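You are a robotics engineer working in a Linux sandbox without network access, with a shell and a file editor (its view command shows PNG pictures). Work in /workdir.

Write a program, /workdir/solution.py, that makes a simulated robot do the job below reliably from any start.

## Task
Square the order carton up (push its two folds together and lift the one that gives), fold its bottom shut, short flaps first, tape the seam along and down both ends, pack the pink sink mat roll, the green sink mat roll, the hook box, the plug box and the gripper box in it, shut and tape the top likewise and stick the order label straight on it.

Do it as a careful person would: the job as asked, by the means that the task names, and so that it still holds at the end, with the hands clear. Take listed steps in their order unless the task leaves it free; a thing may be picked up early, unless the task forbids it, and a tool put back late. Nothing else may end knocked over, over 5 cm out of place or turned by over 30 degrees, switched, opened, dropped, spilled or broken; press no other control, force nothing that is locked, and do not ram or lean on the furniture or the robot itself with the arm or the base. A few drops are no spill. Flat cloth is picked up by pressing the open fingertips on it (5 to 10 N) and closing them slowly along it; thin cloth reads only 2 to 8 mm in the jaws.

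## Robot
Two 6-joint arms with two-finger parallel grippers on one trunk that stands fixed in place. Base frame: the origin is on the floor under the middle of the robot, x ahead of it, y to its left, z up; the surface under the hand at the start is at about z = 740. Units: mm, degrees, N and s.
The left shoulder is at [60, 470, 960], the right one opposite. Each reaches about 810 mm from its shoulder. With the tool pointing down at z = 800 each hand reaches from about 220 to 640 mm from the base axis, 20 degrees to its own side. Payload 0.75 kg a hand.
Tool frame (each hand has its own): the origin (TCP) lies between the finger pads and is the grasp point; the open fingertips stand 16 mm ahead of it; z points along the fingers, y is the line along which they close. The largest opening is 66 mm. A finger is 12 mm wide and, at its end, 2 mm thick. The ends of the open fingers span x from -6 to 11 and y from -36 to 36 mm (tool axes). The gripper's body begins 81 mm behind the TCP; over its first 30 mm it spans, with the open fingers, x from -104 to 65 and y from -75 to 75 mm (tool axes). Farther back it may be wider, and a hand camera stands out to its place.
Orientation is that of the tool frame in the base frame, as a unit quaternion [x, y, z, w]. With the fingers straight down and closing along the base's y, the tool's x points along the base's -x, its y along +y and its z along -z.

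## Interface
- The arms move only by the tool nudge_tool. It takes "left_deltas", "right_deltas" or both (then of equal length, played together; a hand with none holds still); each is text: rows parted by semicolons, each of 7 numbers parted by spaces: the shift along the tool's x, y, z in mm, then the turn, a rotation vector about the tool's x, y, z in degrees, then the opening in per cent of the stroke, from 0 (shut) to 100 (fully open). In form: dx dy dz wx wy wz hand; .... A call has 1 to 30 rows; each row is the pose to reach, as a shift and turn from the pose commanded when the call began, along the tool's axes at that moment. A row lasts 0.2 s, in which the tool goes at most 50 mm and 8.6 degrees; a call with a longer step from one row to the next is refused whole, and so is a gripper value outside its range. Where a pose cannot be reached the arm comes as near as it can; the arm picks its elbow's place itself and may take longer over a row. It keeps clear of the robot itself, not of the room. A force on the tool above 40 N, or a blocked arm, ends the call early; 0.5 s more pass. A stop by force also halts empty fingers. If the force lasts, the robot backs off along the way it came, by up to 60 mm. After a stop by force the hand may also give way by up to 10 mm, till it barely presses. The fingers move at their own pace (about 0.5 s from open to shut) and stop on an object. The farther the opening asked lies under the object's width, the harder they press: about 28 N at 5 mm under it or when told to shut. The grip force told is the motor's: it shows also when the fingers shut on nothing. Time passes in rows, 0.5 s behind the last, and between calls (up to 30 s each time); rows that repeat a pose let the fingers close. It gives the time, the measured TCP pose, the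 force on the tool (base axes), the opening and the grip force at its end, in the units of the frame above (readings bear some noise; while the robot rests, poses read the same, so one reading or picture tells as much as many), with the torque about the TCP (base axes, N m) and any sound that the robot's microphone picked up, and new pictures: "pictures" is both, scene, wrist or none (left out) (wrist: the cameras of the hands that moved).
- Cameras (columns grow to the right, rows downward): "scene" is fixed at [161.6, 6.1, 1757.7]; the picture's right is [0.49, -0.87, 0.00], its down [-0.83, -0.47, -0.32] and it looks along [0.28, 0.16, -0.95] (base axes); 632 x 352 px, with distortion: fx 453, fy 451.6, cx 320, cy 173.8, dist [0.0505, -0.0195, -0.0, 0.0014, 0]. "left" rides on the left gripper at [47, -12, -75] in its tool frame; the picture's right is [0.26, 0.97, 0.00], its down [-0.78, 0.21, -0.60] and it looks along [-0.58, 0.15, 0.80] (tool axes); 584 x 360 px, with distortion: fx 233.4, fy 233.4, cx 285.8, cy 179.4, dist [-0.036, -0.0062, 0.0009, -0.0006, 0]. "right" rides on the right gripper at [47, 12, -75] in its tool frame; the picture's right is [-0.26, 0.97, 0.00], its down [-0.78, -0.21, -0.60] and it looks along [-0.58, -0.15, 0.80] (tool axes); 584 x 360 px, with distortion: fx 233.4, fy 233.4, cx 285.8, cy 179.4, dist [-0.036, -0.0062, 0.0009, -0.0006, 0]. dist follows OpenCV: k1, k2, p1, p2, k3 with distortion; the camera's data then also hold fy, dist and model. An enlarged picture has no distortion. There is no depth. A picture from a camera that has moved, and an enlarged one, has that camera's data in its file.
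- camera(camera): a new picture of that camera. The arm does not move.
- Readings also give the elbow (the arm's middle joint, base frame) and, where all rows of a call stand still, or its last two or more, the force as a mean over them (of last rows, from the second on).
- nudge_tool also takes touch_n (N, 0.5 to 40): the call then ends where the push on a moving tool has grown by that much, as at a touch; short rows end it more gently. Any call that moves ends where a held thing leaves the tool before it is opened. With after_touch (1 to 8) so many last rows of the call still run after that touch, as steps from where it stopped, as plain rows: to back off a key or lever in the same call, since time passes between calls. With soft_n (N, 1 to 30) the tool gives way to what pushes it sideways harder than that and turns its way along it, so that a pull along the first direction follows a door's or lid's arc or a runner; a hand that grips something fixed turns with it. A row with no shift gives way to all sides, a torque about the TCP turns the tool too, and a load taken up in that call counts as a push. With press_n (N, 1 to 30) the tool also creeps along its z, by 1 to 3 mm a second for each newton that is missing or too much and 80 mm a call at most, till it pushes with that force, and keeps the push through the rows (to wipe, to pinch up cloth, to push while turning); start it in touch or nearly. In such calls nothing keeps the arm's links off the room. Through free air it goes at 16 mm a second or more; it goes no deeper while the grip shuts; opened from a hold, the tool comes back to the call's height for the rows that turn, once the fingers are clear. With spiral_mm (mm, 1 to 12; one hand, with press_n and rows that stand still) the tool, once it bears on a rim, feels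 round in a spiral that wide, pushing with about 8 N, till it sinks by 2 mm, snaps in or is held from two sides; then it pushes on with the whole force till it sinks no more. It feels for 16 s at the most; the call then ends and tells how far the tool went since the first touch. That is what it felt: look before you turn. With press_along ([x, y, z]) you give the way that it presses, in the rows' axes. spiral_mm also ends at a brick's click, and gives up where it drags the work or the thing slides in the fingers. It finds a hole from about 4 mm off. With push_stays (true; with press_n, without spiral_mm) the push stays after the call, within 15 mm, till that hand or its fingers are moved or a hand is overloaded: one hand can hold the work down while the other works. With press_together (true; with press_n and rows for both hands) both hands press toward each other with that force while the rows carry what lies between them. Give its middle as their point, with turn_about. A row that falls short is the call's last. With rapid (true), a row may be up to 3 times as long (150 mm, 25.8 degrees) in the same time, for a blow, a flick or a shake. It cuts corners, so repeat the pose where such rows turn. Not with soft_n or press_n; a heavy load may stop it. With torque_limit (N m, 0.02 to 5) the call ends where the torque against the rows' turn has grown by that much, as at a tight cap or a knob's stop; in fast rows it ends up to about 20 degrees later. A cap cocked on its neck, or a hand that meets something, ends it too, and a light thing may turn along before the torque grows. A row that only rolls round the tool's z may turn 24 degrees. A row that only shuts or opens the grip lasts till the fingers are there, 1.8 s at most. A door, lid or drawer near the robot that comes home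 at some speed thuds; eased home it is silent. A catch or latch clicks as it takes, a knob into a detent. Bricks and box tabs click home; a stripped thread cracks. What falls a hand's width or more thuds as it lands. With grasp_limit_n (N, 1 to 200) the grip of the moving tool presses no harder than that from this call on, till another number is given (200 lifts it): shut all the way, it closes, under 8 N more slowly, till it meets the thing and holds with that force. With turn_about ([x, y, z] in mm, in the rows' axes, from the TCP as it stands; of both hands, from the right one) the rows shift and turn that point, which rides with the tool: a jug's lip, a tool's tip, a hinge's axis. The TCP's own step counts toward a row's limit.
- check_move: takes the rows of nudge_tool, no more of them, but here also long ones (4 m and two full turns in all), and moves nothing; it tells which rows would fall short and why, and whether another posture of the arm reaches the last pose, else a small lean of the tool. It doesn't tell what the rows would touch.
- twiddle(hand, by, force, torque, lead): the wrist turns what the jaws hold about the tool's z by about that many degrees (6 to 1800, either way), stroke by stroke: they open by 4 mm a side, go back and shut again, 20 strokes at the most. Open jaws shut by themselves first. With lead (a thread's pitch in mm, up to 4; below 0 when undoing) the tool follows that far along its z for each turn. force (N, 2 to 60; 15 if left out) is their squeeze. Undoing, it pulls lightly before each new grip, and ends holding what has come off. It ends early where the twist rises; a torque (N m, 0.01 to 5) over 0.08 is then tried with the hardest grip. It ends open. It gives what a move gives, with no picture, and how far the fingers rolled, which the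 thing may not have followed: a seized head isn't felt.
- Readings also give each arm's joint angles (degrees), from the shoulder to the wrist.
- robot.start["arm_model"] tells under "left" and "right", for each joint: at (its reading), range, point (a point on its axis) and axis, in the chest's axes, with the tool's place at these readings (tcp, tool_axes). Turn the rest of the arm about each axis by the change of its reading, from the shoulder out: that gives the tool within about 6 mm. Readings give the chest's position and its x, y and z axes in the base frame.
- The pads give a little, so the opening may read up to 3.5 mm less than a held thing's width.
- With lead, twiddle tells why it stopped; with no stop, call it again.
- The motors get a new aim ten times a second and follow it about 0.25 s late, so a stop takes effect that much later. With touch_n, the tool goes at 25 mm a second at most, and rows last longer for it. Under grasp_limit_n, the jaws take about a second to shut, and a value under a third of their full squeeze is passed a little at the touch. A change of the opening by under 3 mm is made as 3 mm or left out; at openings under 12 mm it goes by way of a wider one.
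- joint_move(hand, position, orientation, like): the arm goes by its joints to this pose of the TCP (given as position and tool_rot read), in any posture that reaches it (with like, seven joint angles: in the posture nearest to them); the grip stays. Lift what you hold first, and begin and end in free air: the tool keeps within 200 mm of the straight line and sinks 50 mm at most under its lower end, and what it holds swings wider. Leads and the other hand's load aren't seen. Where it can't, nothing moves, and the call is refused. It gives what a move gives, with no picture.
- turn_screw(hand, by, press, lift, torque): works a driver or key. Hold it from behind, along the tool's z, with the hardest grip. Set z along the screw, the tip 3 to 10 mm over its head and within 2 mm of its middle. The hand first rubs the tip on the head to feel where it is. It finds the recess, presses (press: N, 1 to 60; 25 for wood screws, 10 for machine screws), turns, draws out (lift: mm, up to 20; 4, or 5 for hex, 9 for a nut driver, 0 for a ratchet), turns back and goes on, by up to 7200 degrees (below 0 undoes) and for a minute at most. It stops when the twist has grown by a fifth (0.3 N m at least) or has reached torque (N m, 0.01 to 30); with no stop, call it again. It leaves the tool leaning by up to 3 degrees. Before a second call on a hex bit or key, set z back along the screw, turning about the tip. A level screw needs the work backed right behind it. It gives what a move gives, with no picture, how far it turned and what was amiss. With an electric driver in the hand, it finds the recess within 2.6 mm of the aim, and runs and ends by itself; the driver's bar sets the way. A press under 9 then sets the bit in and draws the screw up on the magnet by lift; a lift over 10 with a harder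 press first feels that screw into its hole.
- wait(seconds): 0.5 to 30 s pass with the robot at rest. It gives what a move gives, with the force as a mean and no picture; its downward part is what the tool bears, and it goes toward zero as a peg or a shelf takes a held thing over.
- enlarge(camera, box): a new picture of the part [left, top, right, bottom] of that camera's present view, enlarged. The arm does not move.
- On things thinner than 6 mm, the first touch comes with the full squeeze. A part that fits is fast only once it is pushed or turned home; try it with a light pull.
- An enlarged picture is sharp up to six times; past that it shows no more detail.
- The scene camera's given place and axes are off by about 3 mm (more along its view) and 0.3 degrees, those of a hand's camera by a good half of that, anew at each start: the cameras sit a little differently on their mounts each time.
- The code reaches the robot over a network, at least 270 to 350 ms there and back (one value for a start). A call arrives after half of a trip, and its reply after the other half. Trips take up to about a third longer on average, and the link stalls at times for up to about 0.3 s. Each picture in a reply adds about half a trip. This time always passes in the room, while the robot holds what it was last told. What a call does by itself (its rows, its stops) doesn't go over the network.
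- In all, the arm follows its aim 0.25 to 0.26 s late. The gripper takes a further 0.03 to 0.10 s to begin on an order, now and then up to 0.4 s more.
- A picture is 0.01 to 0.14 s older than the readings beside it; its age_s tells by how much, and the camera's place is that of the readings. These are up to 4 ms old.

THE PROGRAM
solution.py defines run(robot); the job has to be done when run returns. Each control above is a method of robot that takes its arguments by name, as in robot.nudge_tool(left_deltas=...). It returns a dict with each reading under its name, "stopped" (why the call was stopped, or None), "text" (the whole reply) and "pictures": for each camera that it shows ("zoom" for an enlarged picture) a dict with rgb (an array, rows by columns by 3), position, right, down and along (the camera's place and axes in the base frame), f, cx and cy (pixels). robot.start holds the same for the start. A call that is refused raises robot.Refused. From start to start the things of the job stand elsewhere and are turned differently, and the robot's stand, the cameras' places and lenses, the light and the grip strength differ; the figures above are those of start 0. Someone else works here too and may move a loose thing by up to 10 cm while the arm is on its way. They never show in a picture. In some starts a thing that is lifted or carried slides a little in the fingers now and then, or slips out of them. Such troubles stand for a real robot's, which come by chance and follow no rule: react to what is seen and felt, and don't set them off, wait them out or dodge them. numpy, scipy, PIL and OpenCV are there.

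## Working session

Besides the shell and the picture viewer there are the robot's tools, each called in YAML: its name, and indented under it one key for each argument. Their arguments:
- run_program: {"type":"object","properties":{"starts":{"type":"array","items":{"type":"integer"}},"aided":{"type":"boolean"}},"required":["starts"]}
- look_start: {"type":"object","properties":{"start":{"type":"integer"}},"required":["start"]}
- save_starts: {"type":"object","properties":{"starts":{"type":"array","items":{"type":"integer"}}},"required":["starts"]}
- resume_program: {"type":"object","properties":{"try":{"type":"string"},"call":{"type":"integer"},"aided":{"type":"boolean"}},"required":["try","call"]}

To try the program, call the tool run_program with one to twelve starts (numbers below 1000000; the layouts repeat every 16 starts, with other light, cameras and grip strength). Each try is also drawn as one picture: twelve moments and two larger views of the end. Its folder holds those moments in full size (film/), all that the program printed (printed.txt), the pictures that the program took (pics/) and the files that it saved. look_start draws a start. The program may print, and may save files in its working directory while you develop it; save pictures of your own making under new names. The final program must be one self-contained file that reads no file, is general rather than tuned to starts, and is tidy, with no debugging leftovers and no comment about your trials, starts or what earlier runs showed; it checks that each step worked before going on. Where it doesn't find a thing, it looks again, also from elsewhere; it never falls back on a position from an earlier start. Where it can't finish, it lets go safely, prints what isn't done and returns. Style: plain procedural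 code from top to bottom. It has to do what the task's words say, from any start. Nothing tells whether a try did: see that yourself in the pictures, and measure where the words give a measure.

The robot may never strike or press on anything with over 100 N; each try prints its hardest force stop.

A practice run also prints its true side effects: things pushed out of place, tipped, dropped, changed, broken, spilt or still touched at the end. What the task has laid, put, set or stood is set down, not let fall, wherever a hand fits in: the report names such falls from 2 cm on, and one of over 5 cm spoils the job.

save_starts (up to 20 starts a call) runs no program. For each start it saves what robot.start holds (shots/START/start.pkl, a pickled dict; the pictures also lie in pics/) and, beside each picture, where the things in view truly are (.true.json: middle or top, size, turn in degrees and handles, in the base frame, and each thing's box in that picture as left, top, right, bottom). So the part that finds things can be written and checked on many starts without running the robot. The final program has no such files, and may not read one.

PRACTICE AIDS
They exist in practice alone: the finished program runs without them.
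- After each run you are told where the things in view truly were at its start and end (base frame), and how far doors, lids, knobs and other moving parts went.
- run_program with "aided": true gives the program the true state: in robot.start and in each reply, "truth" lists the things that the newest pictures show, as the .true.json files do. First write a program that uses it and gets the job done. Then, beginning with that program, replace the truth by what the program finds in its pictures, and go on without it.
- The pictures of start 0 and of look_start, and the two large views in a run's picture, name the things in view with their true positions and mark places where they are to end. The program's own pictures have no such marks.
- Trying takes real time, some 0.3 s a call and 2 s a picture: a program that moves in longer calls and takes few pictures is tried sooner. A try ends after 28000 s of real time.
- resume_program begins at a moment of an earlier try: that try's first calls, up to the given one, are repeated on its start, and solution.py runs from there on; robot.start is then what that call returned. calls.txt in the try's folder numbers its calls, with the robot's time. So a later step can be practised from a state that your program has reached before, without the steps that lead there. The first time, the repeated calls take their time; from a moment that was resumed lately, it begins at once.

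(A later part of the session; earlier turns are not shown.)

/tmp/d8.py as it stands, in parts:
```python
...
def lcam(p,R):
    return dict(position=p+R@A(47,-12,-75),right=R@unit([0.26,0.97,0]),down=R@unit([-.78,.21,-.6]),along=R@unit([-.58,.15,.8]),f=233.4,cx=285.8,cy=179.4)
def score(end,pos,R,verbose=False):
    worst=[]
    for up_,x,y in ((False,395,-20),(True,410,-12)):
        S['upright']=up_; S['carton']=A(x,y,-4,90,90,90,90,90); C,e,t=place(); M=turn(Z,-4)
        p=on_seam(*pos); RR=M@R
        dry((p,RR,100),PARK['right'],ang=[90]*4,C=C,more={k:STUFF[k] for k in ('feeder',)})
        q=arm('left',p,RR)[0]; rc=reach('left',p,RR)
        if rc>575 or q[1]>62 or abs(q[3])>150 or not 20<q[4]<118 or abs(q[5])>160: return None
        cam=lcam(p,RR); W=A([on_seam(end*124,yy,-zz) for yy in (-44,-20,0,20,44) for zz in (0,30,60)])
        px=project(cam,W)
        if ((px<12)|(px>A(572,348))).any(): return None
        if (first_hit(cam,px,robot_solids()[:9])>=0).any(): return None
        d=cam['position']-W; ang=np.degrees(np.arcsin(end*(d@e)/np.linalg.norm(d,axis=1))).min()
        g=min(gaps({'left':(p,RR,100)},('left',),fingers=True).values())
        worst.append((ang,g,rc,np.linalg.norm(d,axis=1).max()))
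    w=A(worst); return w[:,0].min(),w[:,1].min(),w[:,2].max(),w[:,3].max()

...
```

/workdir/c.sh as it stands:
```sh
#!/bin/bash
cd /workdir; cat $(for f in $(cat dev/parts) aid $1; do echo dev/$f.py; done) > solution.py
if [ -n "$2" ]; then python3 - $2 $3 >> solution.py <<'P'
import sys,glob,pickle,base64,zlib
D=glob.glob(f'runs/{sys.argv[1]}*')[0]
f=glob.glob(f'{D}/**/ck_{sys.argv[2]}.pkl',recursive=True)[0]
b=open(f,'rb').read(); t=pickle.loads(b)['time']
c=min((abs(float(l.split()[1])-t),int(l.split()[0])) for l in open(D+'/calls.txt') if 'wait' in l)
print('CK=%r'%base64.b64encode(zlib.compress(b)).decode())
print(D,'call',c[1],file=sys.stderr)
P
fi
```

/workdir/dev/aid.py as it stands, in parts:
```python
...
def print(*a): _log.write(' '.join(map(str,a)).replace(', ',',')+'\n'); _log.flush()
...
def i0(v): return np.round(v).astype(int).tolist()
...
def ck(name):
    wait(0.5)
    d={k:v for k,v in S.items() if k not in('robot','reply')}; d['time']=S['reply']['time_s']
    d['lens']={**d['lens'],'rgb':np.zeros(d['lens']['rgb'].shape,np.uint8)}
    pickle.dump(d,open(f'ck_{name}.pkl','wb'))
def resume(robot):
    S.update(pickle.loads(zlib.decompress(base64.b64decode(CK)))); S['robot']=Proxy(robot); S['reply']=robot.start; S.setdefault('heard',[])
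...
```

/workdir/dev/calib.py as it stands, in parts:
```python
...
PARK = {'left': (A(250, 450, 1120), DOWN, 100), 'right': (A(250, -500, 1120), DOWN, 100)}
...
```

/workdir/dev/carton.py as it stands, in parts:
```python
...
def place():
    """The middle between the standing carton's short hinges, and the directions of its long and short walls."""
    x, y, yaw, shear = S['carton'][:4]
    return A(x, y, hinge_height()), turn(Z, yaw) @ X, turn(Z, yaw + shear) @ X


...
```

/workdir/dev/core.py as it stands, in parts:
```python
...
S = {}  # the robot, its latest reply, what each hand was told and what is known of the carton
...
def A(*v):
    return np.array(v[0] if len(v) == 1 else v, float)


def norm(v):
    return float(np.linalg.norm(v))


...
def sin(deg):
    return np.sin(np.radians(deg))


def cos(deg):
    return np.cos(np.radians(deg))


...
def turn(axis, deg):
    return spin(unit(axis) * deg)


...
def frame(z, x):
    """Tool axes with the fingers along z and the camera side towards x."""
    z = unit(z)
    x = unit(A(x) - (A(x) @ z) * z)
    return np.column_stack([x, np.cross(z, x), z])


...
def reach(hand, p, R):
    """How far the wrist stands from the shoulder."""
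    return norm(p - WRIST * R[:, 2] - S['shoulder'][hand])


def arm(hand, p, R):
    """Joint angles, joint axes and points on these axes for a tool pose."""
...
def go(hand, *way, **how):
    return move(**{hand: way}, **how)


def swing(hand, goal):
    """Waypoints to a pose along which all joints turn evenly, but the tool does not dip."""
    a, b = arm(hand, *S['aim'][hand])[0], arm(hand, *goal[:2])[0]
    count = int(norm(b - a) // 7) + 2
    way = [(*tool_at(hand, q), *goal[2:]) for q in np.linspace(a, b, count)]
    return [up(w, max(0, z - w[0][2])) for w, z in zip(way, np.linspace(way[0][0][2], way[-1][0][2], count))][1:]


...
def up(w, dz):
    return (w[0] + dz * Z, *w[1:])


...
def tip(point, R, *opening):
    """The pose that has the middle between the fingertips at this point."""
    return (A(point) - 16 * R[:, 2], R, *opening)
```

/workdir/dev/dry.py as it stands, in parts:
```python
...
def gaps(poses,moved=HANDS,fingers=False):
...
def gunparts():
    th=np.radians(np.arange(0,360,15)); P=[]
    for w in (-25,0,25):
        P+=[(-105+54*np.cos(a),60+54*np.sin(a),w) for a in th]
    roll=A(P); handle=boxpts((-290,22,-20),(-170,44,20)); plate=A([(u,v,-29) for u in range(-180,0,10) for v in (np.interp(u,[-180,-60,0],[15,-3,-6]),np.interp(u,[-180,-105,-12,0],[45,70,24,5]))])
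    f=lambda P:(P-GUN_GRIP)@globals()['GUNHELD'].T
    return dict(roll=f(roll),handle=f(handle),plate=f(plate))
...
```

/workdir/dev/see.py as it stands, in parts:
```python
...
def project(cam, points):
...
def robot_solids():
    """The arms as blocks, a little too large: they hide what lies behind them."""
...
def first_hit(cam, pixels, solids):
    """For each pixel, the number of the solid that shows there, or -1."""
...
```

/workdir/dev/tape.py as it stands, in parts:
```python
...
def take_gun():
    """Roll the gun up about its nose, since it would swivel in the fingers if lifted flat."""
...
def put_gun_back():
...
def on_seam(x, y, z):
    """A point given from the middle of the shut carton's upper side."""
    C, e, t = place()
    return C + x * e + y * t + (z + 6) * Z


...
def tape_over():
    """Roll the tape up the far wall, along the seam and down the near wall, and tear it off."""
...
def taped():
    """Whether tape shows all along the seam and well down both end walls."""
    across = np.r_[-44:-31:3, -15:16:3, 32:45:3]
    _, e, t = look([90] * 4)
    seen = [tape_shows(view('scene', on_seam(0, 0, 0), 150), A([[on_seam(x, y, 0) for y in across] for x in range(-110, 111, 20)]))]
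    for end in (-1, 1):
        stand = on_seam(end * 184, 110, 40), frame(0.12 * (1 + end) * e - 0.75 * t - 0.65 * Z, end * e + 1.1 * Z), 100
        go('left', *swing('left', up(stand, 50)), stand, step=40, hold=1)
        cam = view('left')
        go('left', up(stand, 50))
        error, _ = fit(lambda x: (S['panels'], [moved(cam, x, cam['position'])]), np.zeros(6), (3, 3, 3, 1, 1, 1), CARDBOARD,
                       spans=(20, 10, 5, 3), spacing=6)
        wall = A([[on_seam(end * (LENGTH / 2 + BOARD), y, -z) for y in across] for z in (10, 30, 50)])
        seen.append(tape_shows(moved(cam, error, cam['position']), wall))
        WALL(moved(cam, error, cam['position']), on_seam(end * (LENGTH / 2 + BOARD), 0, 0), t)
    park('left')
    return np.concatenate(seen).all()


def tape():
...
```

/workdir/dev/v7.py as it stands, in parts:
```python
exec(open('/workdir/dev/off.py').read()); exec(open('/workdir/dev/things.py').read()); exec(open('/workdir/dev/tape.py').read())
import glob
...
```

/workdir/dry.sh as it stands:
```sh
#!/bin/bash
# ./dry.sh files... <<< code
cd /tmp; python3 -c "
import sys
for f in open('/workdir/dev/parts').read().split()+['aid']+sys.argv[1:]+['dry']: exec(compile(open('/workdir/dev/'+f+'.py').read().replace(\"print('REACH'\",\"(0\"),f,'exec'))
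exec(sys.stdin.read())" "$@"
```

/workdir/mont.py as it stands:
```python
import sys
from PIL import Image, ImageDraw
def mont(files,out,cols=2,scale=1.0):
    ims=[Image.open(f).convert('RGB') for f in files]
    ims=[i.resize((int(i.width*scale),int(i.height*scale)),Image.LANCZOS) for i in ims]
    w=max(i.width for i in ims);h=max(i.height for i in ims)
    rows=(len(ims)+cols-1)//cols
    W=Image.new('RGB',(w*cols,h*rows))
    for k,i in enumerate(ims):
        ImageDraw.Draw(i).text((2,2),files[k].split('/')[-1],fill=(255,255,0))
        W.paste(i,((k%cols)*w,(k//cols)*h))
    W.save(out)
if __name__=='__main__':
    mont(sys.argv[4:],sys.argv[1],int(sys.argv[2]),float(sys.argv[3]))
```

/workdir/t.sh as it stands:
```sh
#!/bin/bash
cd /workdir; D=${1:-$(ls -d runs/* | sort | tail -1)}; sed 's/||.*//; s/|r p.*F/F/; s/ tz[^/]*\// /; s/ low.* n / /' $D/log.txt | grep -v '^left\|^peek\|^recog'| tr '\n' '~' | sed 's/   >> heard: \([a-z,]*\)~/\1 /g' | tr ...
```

```bash
cd /workdir; python3 - <<'E'
s=open('dev/tape.py').read()
old=s[s.index("    for end in (-1, 1):\n        stand"):s.index("        error, _ = fit(lambda x: (S['panels']")]
new='''    for end, spot, way, side in ((-1, (-170, 20, 38), (0.62, -0.2, -0.76), (-0.78, 0.1, -0.62)), (1, (207, 76, 33), (0.54, -0.56, -0.63), (0.84, 0.4, 0.37))):
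        stand = on_seam(*spot), turn(Z, S['carton'][2]) @ frame(way, side), 100
        go('left', *swing('left', up(stand, 70)), stand, step=40, hold=1)
        cam = view('left')
        go('left', up(stand, 70))
'''
s=s.replace(old,new)
open('dev/tape.py','w').write(s)
E
cat > dev/e44.py <<'E'
def run(robot):
    resume(robot)
    try:
        tape(); ck('t0')
    except Trouble as e: print(e)
E
cat > /tmp/d4.py <<'E'
S['upright']=UP; S['carton']=A(405 if UP else 400,-12,YAW,90); C,e,t=place()
dry(tip(C + 15 * e + 6 * Z, frame(sin(30) * e - cos(30) * Z, -e), 100),PARK['right'],ang=[90]*4,C=C,more={k:STUFF[k] for k in ('feeder',)}); DRY['lim']=8
DRY['things']['tape gun']=A(492,-345,0)
def see_gun(): pass
def PEEK(): pass
def RL(): return ''
def rips(): return 1
S['heard']=[]
def width(h): return 22
def view(*a): return {'position':0}
def tape_shows(*a): return A([True])
def fit(*a,**k): return 0,0
def moved(*a): return 0
def WALL(*a): pass
take_gun(); CARRIED['right']=gunparts(); tape_over(); taped(); put_gun_back()
E
for u in False True; do echo == $u; (echo "UP=$u; YAW=-5"; cat /tmp/d4.py) | ./dry.sh | grep -E '=|!!|SH' | cut -c1-150; done
cat >> /tmp/d9.py <<'E'
E
python3 - <<'E'
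s=open('/tmp/d8.py').read()
s=s[:s.index('rng=')]+"print(score(-1,(-170,20,38),frame((0.62,-0.2,-0.76),(-0.78,0.1,-0.62))),score(1,(207,76,33),frame((0.54,-0.56,-0.63),(0.84,0.4,0.37))))"
open('/tmp/d9.py','w').write(s)
E
./dry.sh < /tmp/d9.py
```

```text
== False
take_gun:77 r:392[3,55,13] r.f-table=1
take_gun:78 r:390[3,48,12] r.f-table=1
roll:117 r:535[113,63,55] r.plate-leftF=-1 r.plate-farW=1 r.plate-farF=3
roll:117 r:538[112,63,58] r.plate-farF=-2 r.plate-leftF=-1 r.plate-farW=1
roll:117 r:542[111,62,61] r.plate-farF=-2 r.plate-leftF=-2 r.plate-farW=1
roll:117 r:559[109,61,65] r.plate-farF=3 r.plate-leftF=3 r.plate-farW=4
roll:117 r:338[152,38,44] r.plate-leftF=1 r.plate-nearF=5 r.plate-nearW=7
roll:117 r:336[155,41,47] r.plate-nearW=-1 r.plate-nearF=-0 r.plate-leftF=1
roll:117 r:332[154,42,47] r.plate-nearW=2
roll_gun:69 r:427[34,86,26] r.plate-table=6
roll_gun:69 r:409[28,73,18] r.plate-table=4
roll_gun:69 r:396[19,59,6] r.plate-table=2
roll_gun:69 r:390[8,51,12] r.plate-table=-0 r.f-table=1 r.roll-table=4
put_gun_back:92 r:390[3,48,12] r.plate-table=-0 r.f-table=1 r.roll-table=4
== True
take_gun:77 r:392[3,55,13] r.f-table=1
take_gun:78 r:390[3,48,12] r.f-table=1
roll:117 r:530[119,67,45] r.plate-leftF=-1 r.plate-farW=0 r.plate-farF=3
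roll:117 r:533[117,67,48] r.plate-farF=-2 r.plate-leftF=-1 r.plate-farW=0
roll:117 r:534[115,66,50] r.plate-farF=-2 r.plate-leftF=-2 r.plate-farW=1
roll:117 r:551[114,65,54] r.plate-farF=3 r.plate-leftF=3 r.plate-farW=4
roll:117 r:324[154,53,51] r.plate-leftF=2 r.plate-nearF=5 r.plate-nearW=7
roll:117 r:324[154,57,52] r.plate-nearW=-1 r.plate-nearF=1 r.plate-leftF=2
roll:117 r:321[154,57,53] r.plate-plat=3 r.plate-nearW=5
roll:117 r:333[154,57,51] r.plate-plat=8
roll_gun:69 r:427[34,86,26] r.plate-table=6
roll_gun:69 r:409[28,73,18] r.plate-table=4
roll_gun:69 r:396[19,59,6] r.plate-table=2
roll_gun:69 r:390[8,51,12] r.plate-table=0 r.f-table=1 r.roll-table=4
put_gun_back:92 r:390[3,48,12] r.plate-table=0 r.f-table=1 r.roll-table=4
None None
```

```bash
cd /workdir; python3 - <<'E'
s=open('/tmp/d8.py').read()
s=s[:s.index('def score')]+'''
for end,pos,R in ((-1,(-170,20,38),frame((0.62,-0.2,-0.76),(-0.78,0.1,-0.62))),(-1,(-184,110,40),frame((0,-.75,-.65),(-1,0,1.1))),(1,(207,76,33),frame((0.54,-0.56,-0.63),(0.84,0.4,0.37)))):
    for up_,x,y in ((False,395,-20),(True,410,-12)):
        S['upright']=up_; S['carton']=A(x,y,-4,90,90,90,90,90); C,e,t=place(); M=turn(Z,-4)
        p=on_seam(*pos); RR=M@R
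        dry((p,RR,100),PARK['right'],ang=[90]*4,C=C,more={k:STUFF[k] for k in ('feeder',)})
        cam=lcam(p,RR); W=A([on_seam(end*124,yy,-zz) for zz in (0,15,30,45,60) for yy in (-44,-20,0,20,44) ])
        px=project(cam,W); d=cam['position']-W
        print(end,i0(arm('left',p,RR)[0]),round(reach('left',p,RR)),i0(px.min(0)),i0(px.max(0)),''.join('x' if k>=0 else '.' for k in first_hit(cam,px,robot_solids()[:9])),round(np.degrees(np.arcsin(end*(d@e)/np.linalg.norm(d,axis=1))).min()),sorted((round(v),k) for k,v in gaps({'left':(p,RR,100)},('left',),fingers=True).items())[:2])
'''
open('/tmp/d9.py','w').write(s)
E
./dry.sh < /tmp/d9.py
```

```text
-1 [-84, 26, 86, 45, 55, -93] 442 [202, 34] [357, 141] x....x................... 42 [(35, 'l.f-leftF'), (38, 'l.f-nearF')]
-1 [-81, 33, 94, 54, 44, -105] 413 [202, 34] [357, 141] x....x................... 42 [(35, 'l.f-leftF'), (38, 'l.f-nearF')]
-1 [-52, 5, 119, -65, 34, -39] 309 [175, 45] [253, 152] ..xxx.xxx..xx............ 19 [(55, 'l.f-leftW'), (56, 'l.f-leftF')]
-1 [-49, 18, 124, -91, 33, -5] 284 [175, 45] [253, 152] ..xxx.xxx..xx............ 19 [(32, 'l.f-plat'), (51, 'l.rail-plat')]
1 [-35, 54, 46, -23, 32, 147] 559 [188, 244] [314, 298] ......................... 19 [(38, 'l.d405-leftF'), (39, 'l.d405-leftW')]
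1 [-33, 62, 48, -34, 24, 160] 554 [188, 244] [314, 298] ......................... 19 [(38, 'l.d405-leftF'), (39, 'l.d405-leftW')]
```

```bash
cd /workdir; sed -i 's/for z in (10, 30, 50)\]/for z in (14, 30, 50)]/' dev/tape.py; ./c.sh e44 076_start0 c0
```

```text
runs/076_start0 call 172
```

resume_program:
  try: "076_start0"
  call: 172
  aided: true

```text
start 0: the program ran to its end; ended at 643 s after 163 calls; force stops 0; side effects: order gun is still touched; picture: runs/081_start0/film.png
truly, at the start (base frame, mm): sink mat roll middle [434.0, 317.0, 760.0], turned -169.0 degrees; order carton inside top [395.0, 120.0, 828.0], turned -90.0 degrees; sink mat roll middle [459.0, 410.0, 760.0], turned 176.0 degrees; hook box middle [349.0, -274.0, 757.0], turned 10.0 degrees; plug box middle [463.0, -256.0, 757.0], turned -83.0 degrees; gripper box middle [543.0, -245.0, 755.0], turned 88.0 degrees; order label middle [657.0, 324.0, 815.0], turned -77.0 degrees; order carton left bottom flap middle [350.0, 155.0, 749.0], turned to 0.0 degrees (shut 90.0, open 0.0); order carton back bottom flap middle [346.0, -50.0, 752.0], turned to 0.0 degrees (shut 90.0, open 0.0); order carton left wall middle [440.0, 155.0, 749.0], turned to 2.0 degrees (shut 90.0, open 0.0); order carton front bottom flap middle [346.0, 120.0, 742.0], turned to 0.0 degrees (shut 90.0, open 0.0); order carton back wall middle [440.0, -50.0, 752.0], turned to 178.0 degrees (shut 90.0, open 0.0); order carton left top flap middle [530.0, 155.0, 749.0], turned to 0.0 degrees (shut 90.0, open 0.0); order carton front top flap middle [534.0, 120.0, 742.0], turned to 0.0 degrees (shut 90.0, open 0.0); order carton back top flap middle [534.0, -50.0, 752.0], turned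 to 0.0 degrees (shut 90.0, open 0.0); stock tape roll middle [430.0, 530.0, 764.0], turned -90.0 degrees
truly, at the end (base frame, mm): order carton middle [345.0, 78.0, 876.0], turned 175.0 degrees; sink mat roll middle [434.0, 317.0, 760.0], turned -169.0 degrees; order carton inside top [338.0, -8.0, 921.0], turned 175.0 degrees; sink mat roll middle [459.0, 410.0, 760.0], turned 176.0 degrees; hook box middle [349.0, -274.0, 757.0], turned 10.0 degrees; plug box middle [463.0, -256.0, 757.0], turned -83.0 degrees; gripper box middle [543.0, -245.0, 755.0], turned 88.0 degrees; order label middle [657.0, 324.0, 815.0], turned -77.0 degrees; red tape gun middle [231.0, 28.0, 1164.0], turned 7.0 degrees; door lever middle [139.0, 672.0, 1021.0], turned to -0.0 degrees (shut 0.0, open 40.0); order carton right bottom flap middle [259.0, -2.0, 923.0], turned to 90.0 degrees (shut 90.0, open 0.0); order carton front bottom flap middle [342.0, 35.0, 927.0], turned to 90.3 degrees (shut 90.0, open 0.0); order carton right wall middle [216.0, 1.0, 876.0], turned to 89.5 degrees (shut 90.0, open 0.0); order carton back bottom flap middle [333.0, -52.0, 927.0], turned to 90.1 degrees (shut 90.0, open 0.0); order carton left bottom flap middle [416.0, -15.0, 923.0], turned to 90.0 degrees (shut 90.0, open 0.0); order carton back wall middle [330.0, -95.0, 876.0], turned to 90.5 degrees (shut 90.0, open 0.0)
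truly, parts that move: order carton left bottom flap turns from 90 (shut) to 0 (open) degrees: 0 at the start, 0 to 90 on the way, 90 at the end; order carton back bottom flap turns from 90 (shut) to 0 (open) degrees: 0 at the start, 0 to 90.3 on the way, 90.1 at the end; order carton left wall turns from 90 (shut) to 0 (open) degrees: 2 at the start, 2 to 89.5 on the way, 89.5 at the end; order carton front bottom flap turns from 90 (shut) to 0 (open) degrees: 0 at the start, 0 to 90.3 on the way, 90.3 at the end; order carton back wall turns from 90 (shut) to 0 (open) degrees: 178 at the start, 90.5 to 178 on the way, 90.5 at the end; order carton left top flap turns from 90 (shut) to 0 (open) degrees: 0 at the start, 0 to 0 on the way, -0 at the end; order carton front top flap turns from 90 (shut) to 0 (open) degrees: 0 at the start, -0.6 to 2.3 on the way, -0.6 at the end; order carton back top flap turns from 90 (shut) to 0 (open) degrees: 0 at the start, -3.3 to 0 on the way, -3.3 at the end
```

```bash
cd /workdir; ./t.sh
```

```text
note hover 120 [[468,-403,769]]
note hover 45 [[468,-403,769]]
gun t=376 |l p[410,-17,944] m[2,1,1] u[-8,4,-28] F[1,0,16] w65 F[1,-1,5] w22 
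gun up t=388 |l p[410,-17,944] m[2,1,1] u[-8,4,-28] F[1,-1,15] w65 F[1,1,-7] w20 
note seat [-8.1,-0.5,1.3,5.6] [[64,143],[66,143]] handle[31.9,8.9,-8.8] centre[-61.5,24.8,-10.8]
roll 148 -50 0 [-1,1,0] [1,-2,0] 0.12 q4=107 true [143,10,-46] [1.3,-3.7] t=397 F[1,1,-2] w20 
note seat [-6.6,-0.7,-1.8,7.6] [[68,120],[46,112]] handle[33.1,9.2,-9.6] centre[-60.8,25.2,-10.9]
roll 145 -50 0 [2,-3,-7] [-1,2,7] 0.12 q4=105 true [144,1,-56] [0.0,-0.8] t=399 F[8,4,-5] w20 
roll 141 -50 0 [-3,0,-3] [2,2,10] 0.14 q4=104 true [135,6,-52] [0.2,-0.7] t=400 F[10,6,-5] w20 
rip roll 124 -50 3 [-5,-2,1] [0,4,9] -0.84 q4=106 true [133,4,-49] [0.6,-1.0] t=402 F[15,5,-5] w22 
rip roll 124 -30 3 [-6,-1,-2] [1,4,11] -0.90 q4=104 true [133,7,-32] [1.0,-1.5] t=403 F[6,-1,-8] w21 
rip roll 124 -11 3 [-7,3,3] [0,1,8] -0.76 q4=102 true [132,11,-9] [0.8,-1.6] t=405 F[5,-1,-9] w21 
roll 145 -11 0 [-2,0,8] [2,1,-1] 0.14 q4=99 true [143,11,-4] [0.9,-2.5] t=406 F[-9,-4,-5] w20 
roll 141 10 0 [5,0,-5] [-3,2,4] 0.11 q4=99 true [146,11,3] [-1.9,-2.5] t=408 F[4,2,-6] w20 
roll 128 23 0 [-5,-1,-6] [2,2,11] 0.07 q4=98 true [121,11,15] [0.7,-2.3] t=410 F[10,4,-4] w20 
note seat [-10.0,-0.6,-1.1,10.1] [[55,81],[100,146]] handle[30.7,8.4,-10.8] centre[-62.8,25.5,-8.9]
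roll 120 22 0 [4,0,0] [-1,2,10] 0.09 q4=93 true [122,3,25] [-0.3,-0.1] t=412 F[3,0,-7] w20 
roll 114 20 0 [-1,-1,0] [0,3,10] 0.09 q4=94 true [109,3,23] [-0.3,0.0] t=413 F[10,6,-3] w20 
rip roll 112 14 7 [-1,-3,-4] [1,6,-4] 0.11 q4=93 true [110,3,12] [-1.0,0.4] t=415 F[-8,-5,-4] w20 
rip roll 76 14 6 [7,5,-5] [-7,1,-5] 0.17 q4=100 true [81,8,12] [-0.9,-0.9] t=417 F[7,4,5] w20 
hold t=424 |l p[419,63,939] m[0,0,-1] u[0,0,0] F[1,0,11] w0 F[6,2,4] w20 
rip roll 40 14 6 [0,1,-5] [-6,0,-5] 0.18 q4=105 true [37,9,13] [-0.9,-0.8] t=426 F[6,3,4] w20 
rip,rip roll 0 14 6 [-2,-3,-5] [-4,2,-5] 0.10 q4=111 true [-6,4,13] [-1.0,-0.2] t=429 F[6,3,4] w20 
rip roll -40 14 6 [0,1,-6] [-3,1,-6] -0.17 q4=121 true [-43,9,12] [-0.9,-1.0] t=432 F[4,1,4] w20 
rip roll -78 14 6 [1,1,-6] [-5,0,-6] -0.62 q4=141 true [-82,9,11] [-0.9,-1.0] t=435 F[4,3,6] w20 
rip,rip roll -114 14 6 [-5,0,-12] [0,-1,-8] -0.85 q4=158 true [-115,10,10] [4.1,-1.2] t=438 F[4,2,4] w20 
roll -130 14 0 [1,4,-3] [-2,-4,3] 0.36 q4=156 true [-133,12,10] [9.6,1.5] t=441 F[2,4,-4] w20 
roll -145 6 0 [0,1,-5] [-2,-5,8] 0.37 q4=157 true [-151,10,-1] [12.6,6.6] t=443 F[0,0,-2] w20 
roll -148 -16 0 [0,2,-1] [-1,-7,9] 0.31 q4=157 true [-153,10,-17] [13.5,10.8] t=445 F[0,-3,-2] w20 
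note seat [-9.6,-1.5,-1.1,11.4] [[66,126],[0,0]] handle[27.0,3.2,-10.8] centre[-66.3,20.5,-9.8]
roll -145 -16 0 [-1,0,-1] [-1,-7,10] 0.33 q4=155 true [-150,6,-16] [13.7,11.3] t=447 F[0,6,-6] w20 
roll -141 -16 0 [-3,1,2] [2,-8,8] 0.36 q4=155 true [-149,6,-14] [13.2,11.0] t=448 F[1,-1,-8] w20 
rip roll -124 -16 3 [2,-1,8] [-1,-6,0] 0.88 q4=155 true [-142,8,-29] [12.0,9.8] t=449 F[-4,-2,-6] w22 
rip roll -124 -36 3 [3,1,-2] [-1,-8,3] 0.79 q4=157 true [-143,10,-63] [13.5,10.2] t=451 F[-4,0,-1] w22 
roll -145 -36 0 [3,-1,-9] [-4,-6,11] 0.31 q4=155 true [-164,8,-69] [16.2,10.2] t=452 F[1,6,-7] w22 
roll -170 10 0 [-3,-4,2] [-1,-3,10] 0.31 q4=152 true [-199,16,-3] [9.3,6.5] t=456 F[3,1,-7] w22 
snap roll -170 45 0 [1,6,9] [-2,-9,1] 0.26 q4=117 true [-176,39,47] [2.3,2.4] t=458 F[-1,-5,-3] w20 
roll -185 80 0 [-3,-8,-8] [2,-1,9] 0.23 q4=56 true [-192,27,68] [2.4,3.6] t=460 F[-2,2,-5] w20 
  look standing [401,-11,-7,90,90,90,90,90] -> [401.5,-12.6,-6.1,89.7] [90,90,90,90] [[99,124]] 
  tape [1,3,4,7,10,14,15,17,19,21,21,23]
  tape [29,27,28]
  tape [14,12,12]
MISS left [ 2. -3. 15. -0.  0.  0.] [ 2. -0.  2.] time_s: 501.1
note seat [-14.8,-1.4,-0.6,16.8] [[62,120],[129,246]] handle[22.9,9.3,-14.4] centre[-69.4,24.9,-0.9]
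roll 148 -50 0 [-2,2,-2] [2,-2,2] 0.10 q4=89 true [144,8,-48] [-0.6,-0.7] t=520 F[-5,-3,-2] w20 
note seat [-16.3,-0.8,-0.7,17.3] [[49,72],[67,104]] handle[25.0,9.6,-14.9] centre[-67.5,25.7,-1.2]
roll 145 -50 0 [-1,2,1] [3,-4,1] 0.11 q4=88 true [139,9,-44] [0.2,-1.0] t=523 F[-4,-2,-6] w20 
roll 141 -50 0 [1,0,-9] [2,-4,10] 0.15 q4=89 true [138,5,-55] [0.4,-0.4] t=524 F[11,6,-5] w20 
rip roll 124 -50 4 [-1,-3,-1] [0,0,11] -0.85 q4=89 true [132,6,-48] [0.4,-1.2] t=525 F[15,5,-5] w20 
rip roll 124 -30 4 [-6,-3,-2] [0,2,13] -0.82 q4=87 true [132,6,-30] [0.1,-0.7] t=526 F[7,-1,-7] w20 
rip roll 124 -11 4 [-7,-1,-4] [0,3,17] -0.81 q4=84 true [132,10,-13] [0.4,-1.3] t=528 F[6,0,-8] w21 
roll 145 -11 0 [-2,4,18] [2,-1,-1] 0.13 q4=82 true [145,17,9] [-4.2,-2.7] t=530 F[-9,-5,-6] w20 
roll 141 10 0 [1,-3,-10] [1,2,9] 0.07 q4=82 true [146,12,3] [-9.5,-2.4] t=531 F[10,5,-2] w20 
roll 128 23 0 [1,1,-1] [0,2,9] 0.14 q4=79 true [135,14,24] [-7.5,-2.0] t=533 F[1,1,-8] w20 
note seat [-15.5,-1.4,0.5,19.3] [[61,95],[66,124]] handle[23.5,8.1,-14.2] centre[-68.6,26.0,2.8]
roll 120 22 0 [1,3,7] [-1,-2,3] 0.10 q4=77 true [123,12,30] [-5.9,-1.5] t=535 F[8,3,-3] w20 
roll 114 20 0 [-3,0,-7] [1,-2,10] 0.13 q4=79 true [113,7,14] [-3.9,-0.2] t=536 F[10,6,-3] w20 
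roll 112 14 7 [7,-7,-7] [-5,6,-7] -0.10 q4=77 true [122,1,9] [-8.0,0.3] t=538 F[-7,-5,-5] w20 
rip roll 76 14 6 [26,-9,-8] [-17,10,-8] -0.93 q4=82 true [123,1,6] [-2.0,-2.1] t=540 F[12,2,4] w21 
hold t=548 |l p[418,61,939] m[-2,0,-2] u[0,0,0] F[-1,2,13] w0 F[0,0,-3] w20 
rip roll 40 14 6 [9,-6,-31] [-13,9,-8] -0.76 q4=86 t=550 F[13,4,-3] w20 
rip roll 0 14 6 [15,-11,-33] [-13,10,-8] -0.90 q4=91 t=553 F[13,3,-4] w24 
rip roll -40 14 6 [-14,10,-11] [1,-1,-8] -0.37 q4=101 t=556 F[4,4,3] w25 
roll -78 14 6 [-2,-2,-21] [3,1,-8] -0.32 q4=127 t=559 F[4,5,2] w24 
snap roll -78 28 0 [1,4,-11] [1,-3,3] 0.24 q4=121 t=560 F[2,-1,-4] w19 
roll -40 26 0 [-2,-3,-2] [4,-1,6] 0.17 q4=94 t=564 F[-5,-4,-6] w19 
note seat [-15.5,-1.4,0.5,19.3] [[0,0],[0,17]] handle[16.0,9.2,-16.7] centre[-74.3,24.3,7.2]
roll -40 22 0 [0,1,0] [3,-1,5] 0.15 q4=93 true [29,21,20] [1.1,-4.4] t=566 F[-4,-4,-5] w19 
roll -40 14 6 [-1,4,1] [4,-5,1] 0.02 q4=97 true [27,23,12] [1.5,-4.9] t=568 F[1,2,7] w19 
rip roll -78 14 6 [4,-3,-2] [0,-1,-2] -0.56 q4=122 true [0,14,11] [1.1,-3.3] t=571 F[3,4,3] w19 
rip,rip roll -114 14 6 [-3,3,-10] [2,-4,-8] -0.79 q4=155 true [-38,23,10] [9.3,-3.3] t=574 F[2,2,3] w20 
roll -130 14 0 [3,5,-4] [-1,-8,4] 0.20 q4=156 true [-57,24,11] [16.1,0.3] t=577 F[2,5,-4] w19 
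roll -145 6 0 [1,3,6] [-3,-11,-2] -0.05 q4=155 true [-76,22,11] [21.1,5.5] t=579 F[1,4,-2] w19 
roll -148 -16 0 [-3,8,12] [-1,-16,-11] -0.86 q4=157 true [-75,22,11] [20.5,9.2] t=581 F[-1,0,5] w21 
note seat [-20.4,-1.6,0.2,21.4] [[61,131],[0,0]] handle[14.7,1.2,-17.0] centre[-75.1,26.8,-0.5]
roll -145 -16 0 [2,4,4] [-2,-16,-12] -0.90 q4=163 true [-69,14,11] [19.0,9.6] t=583 F[1,4,2] w21 
roll -141 -16 0 [-3,3,3] [0,-16,-12] -1.02 q4=163 true [-69,14,10] [19.0,9.6] t=584 F[0,3,2] w21 
roll -124 -16 4 [19,-6,3] [-1,-8,-12] -0.62 q4=157 true [-29,5,11] [16.5,10.5] t=585 F[-1,-4,2] w21 
roll -146 -16 0 [6,11,1] [-7,-15,-11] -0.97 q4=164 true [-64,20,10] [17.8,10.0] t=587 F[1,-4,2] w21 
note seat [-23.8,-0.9,0.9,21.2] [[41,113],[0,0]] handle[14.3,0.6,-16.6] centre[-74.4,29.4,0.0]
roll -145 -16 0 [-3,2,1] [-4,-16,-11] -0.77 q4=166 true [-71,13,11] [18.4,9.8] t=589 F[2,4,1] w21 
roll -141 -16 0 [-5,3,1] [0,-17,-10] -0.74 q4=162 true [-69,14,11] [18.9,9.5] t=591 F[-1,4,1] w22 
roll -117 -16 4 [19,-7,6] [-1,-8,-13] -0.25 q4=158 true [-23,1,12] [15.0,10.2] t=592 F[-1,-3,0] w21 
roll -146 -16 0 [6,10,-3] [-7,-16,-9] -0.85 q4=164 true [-62,15,10] [16.5,10.0] t=594 F[2,-4,3] w22 
note seat [-23.2,-1.2,0.0,19.4] [[38,115],[0,0]] handle[15.6,-0.2,-16.8] centre[-73.2,30.6,-3.3]
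roll -145 -16 0 [-4,0,-3] [-3,-17,-7] -0.46 q4=166 true [-69,5,12] [16.5,10.0] t=596 F[1,5,-2] w22 
roll -141 -16 0 [-3,-3,-2] [0,-14,-4] -0.46 q4=162 true [-67,3,9] [17.2,10.6] t=597 F[-1,2,-3] w22 
rip roll -110 -16 4 [19,-3,6] [-1,-10,-9] -0.29 q4=154 true [-17,-5,10] [12.7,11.0] t=599 F[-1,-4,0] w21 
roll -124 -36 4 [22,5,7] [-1,-10,-11] -1.02 q4=158 true [-22,-2,11] [11.5,10.4] t=601 F[2,0,5] w22 
rip roll -146 -36 0 [4,9,4] [-5,-15,-12] -0.99 q4=166 true [-59,2,9] [12.8,9.9] t=602 F[1,-1,3] w23 
note seat [-17.2,-1.6,0.6,18.0] [[31,115],[0,0]] handle[17.2,-1.6,-15.5] centre[-71.4,32.4,-9.1]
roll -145 -36 0 [-1,6,3] [-4,-16,-11] -0.72 q4=166 true [-62,0,10] [13.3,9.6] t=605 F[2,4,0] w23 
rip roll -141 -36 0 [-5,6,3] [1,-17,-11] -1.10 q4=165 true [-62,-1,10] [13.4,9.3] t=606 F[0,4,0] w23 
rip roll -117 -36 4 [21,-5,3] [-1,-9,-11] -0.71 q4=154 true [-14,-12,10] [11.4,10.7] t=607 F[-1,-2,0] w23 
rip roll -145 -36 0 [5,11,0] [-6,-17,-9] -0.88 q4=165 true [-55,5,11] [12.6,9.9] t=609 F[1,-3,2] w23 
roll -170 10 0 [-1,-4,-8] [-4,-12,-1] -0.21 q4=171 true [-103,-14,12] [5.6,10.5] t=612 F[1,0,-4] w19 
snap    >> stopped in row 13 (right hand): the arm was blocked; the commanded pose is now the measured one
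STOP stopped in row 13 (right hand): the arm was blocked; the commanded pose is now the measured one
roll -170 45 0 [102,19,88] [-15,-3,-13] -1.99 q4=167 true [-10,62,134] [18.5,14.7] t=629 F[-10,1,-4] w19 
   >> right hand out of reach,approached as far as the arm can: row 8 (row 8: joint 4 at its end (1 is at the shoulder); short by 
STOP out of reach
roll -185 80 0 [66,3,10] [-19,0,-5] -0.15 q4=173 true [-58,54,98] [13.0,1.2] t=632 F[-5,-5,-7] w19 
MISS left [  2.   3. -22.   2.   2.   0.] [ 0. -1.  0.] time_s: 634.7
   >> right hand out of reach,approached as far as the arm can: row 2 (row 2: joint 4 at its end (1 is at the shoulder); short by 
STOP out of reach
  look standing [401,-13,-6,90,90,90,90,90] -> [403.2,-12.8,-4.7,84.8] [90,90,90,90] [[36,109]] 
  look standing [401,-13,-6,90,90,90,90,90] -> [407.5,-13.1,-4.8,84.7] [91,90,90,90] [[38,113],[3,25],[0,0]] 
the carton is not as expected
```

```bash
cd /workdir; D=runs/081_start0; ls $D/pics | grep png | tr '\n' ' '; grep -n "enlarge\|camera" $D/calls.txt | head -30 | cut -c1-80
```

```text
208_scene.png 209_zoom.png 213_right.png 215_right.png 227_zoom.png 228_left.png 232_zoom.png 233_left.png 242_zoom.png 243_left.png 263_zoom.png 264_left.png 278_zoom.png 279_zoom.png 281_left.png 285_left.png 296_zoom.png 297_left.png 301_zoom.png 302_left.png 311_zoom.png 312_left.png 329_zoom.png 330_left.png 339_zoom.png 340_left.png 345_zoom.png 346_left.png 351_zoom.png 352_left.png 358_zoom.png 359_left.png 374_zoom.png 375_zoom.png 376_left.png 377_right.png 379_zoom.png 380_left.png 381_right.png 3:3 5.7 s enlarge
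6:6 15.7 s camera
8:8 20.6 s camera
10:10 27.9 s camera
12:12 32.1 s camera
15:15 41.1 s camera
17:17 47.4 s camera
22:22 63.9 s camera
24:24 68.8 s camera
26:26 76.1 s camera
28:28 80.6 s camera
31:31 89.6 s camera
33:33 95.9 s camera
36:36 102.6 s enlarge
38:38 106.0 s camera
39:39 106.6 s enlarge
47:47 123.3 s enlarge
59:59 141.3 s enlarge
62:62 145.8 s enlarge
65:65 152.3 s enlarge
70:70 158.7 s enlarge
73:73 167.2 s enlarge
77:77 175.8 s enlarge
85:85 192.7 s enlarge
87:87 199.2 s enlarge
89:89 205.8 s enlarge
95:95 217.1 s enlarge
102:102 228.5 s enlarge
110:110 240.2 s enlarge
114:114 247.9 s enlarge
```

```bash
cd /workdir; D=runs/081_start0; python3 mont.py pics/m.png 2 1 $D/pics/279_zoom.png $D/pics/281_left.png $D/pics/285_left.png $D/walls.png
```

```text
(no output)
```

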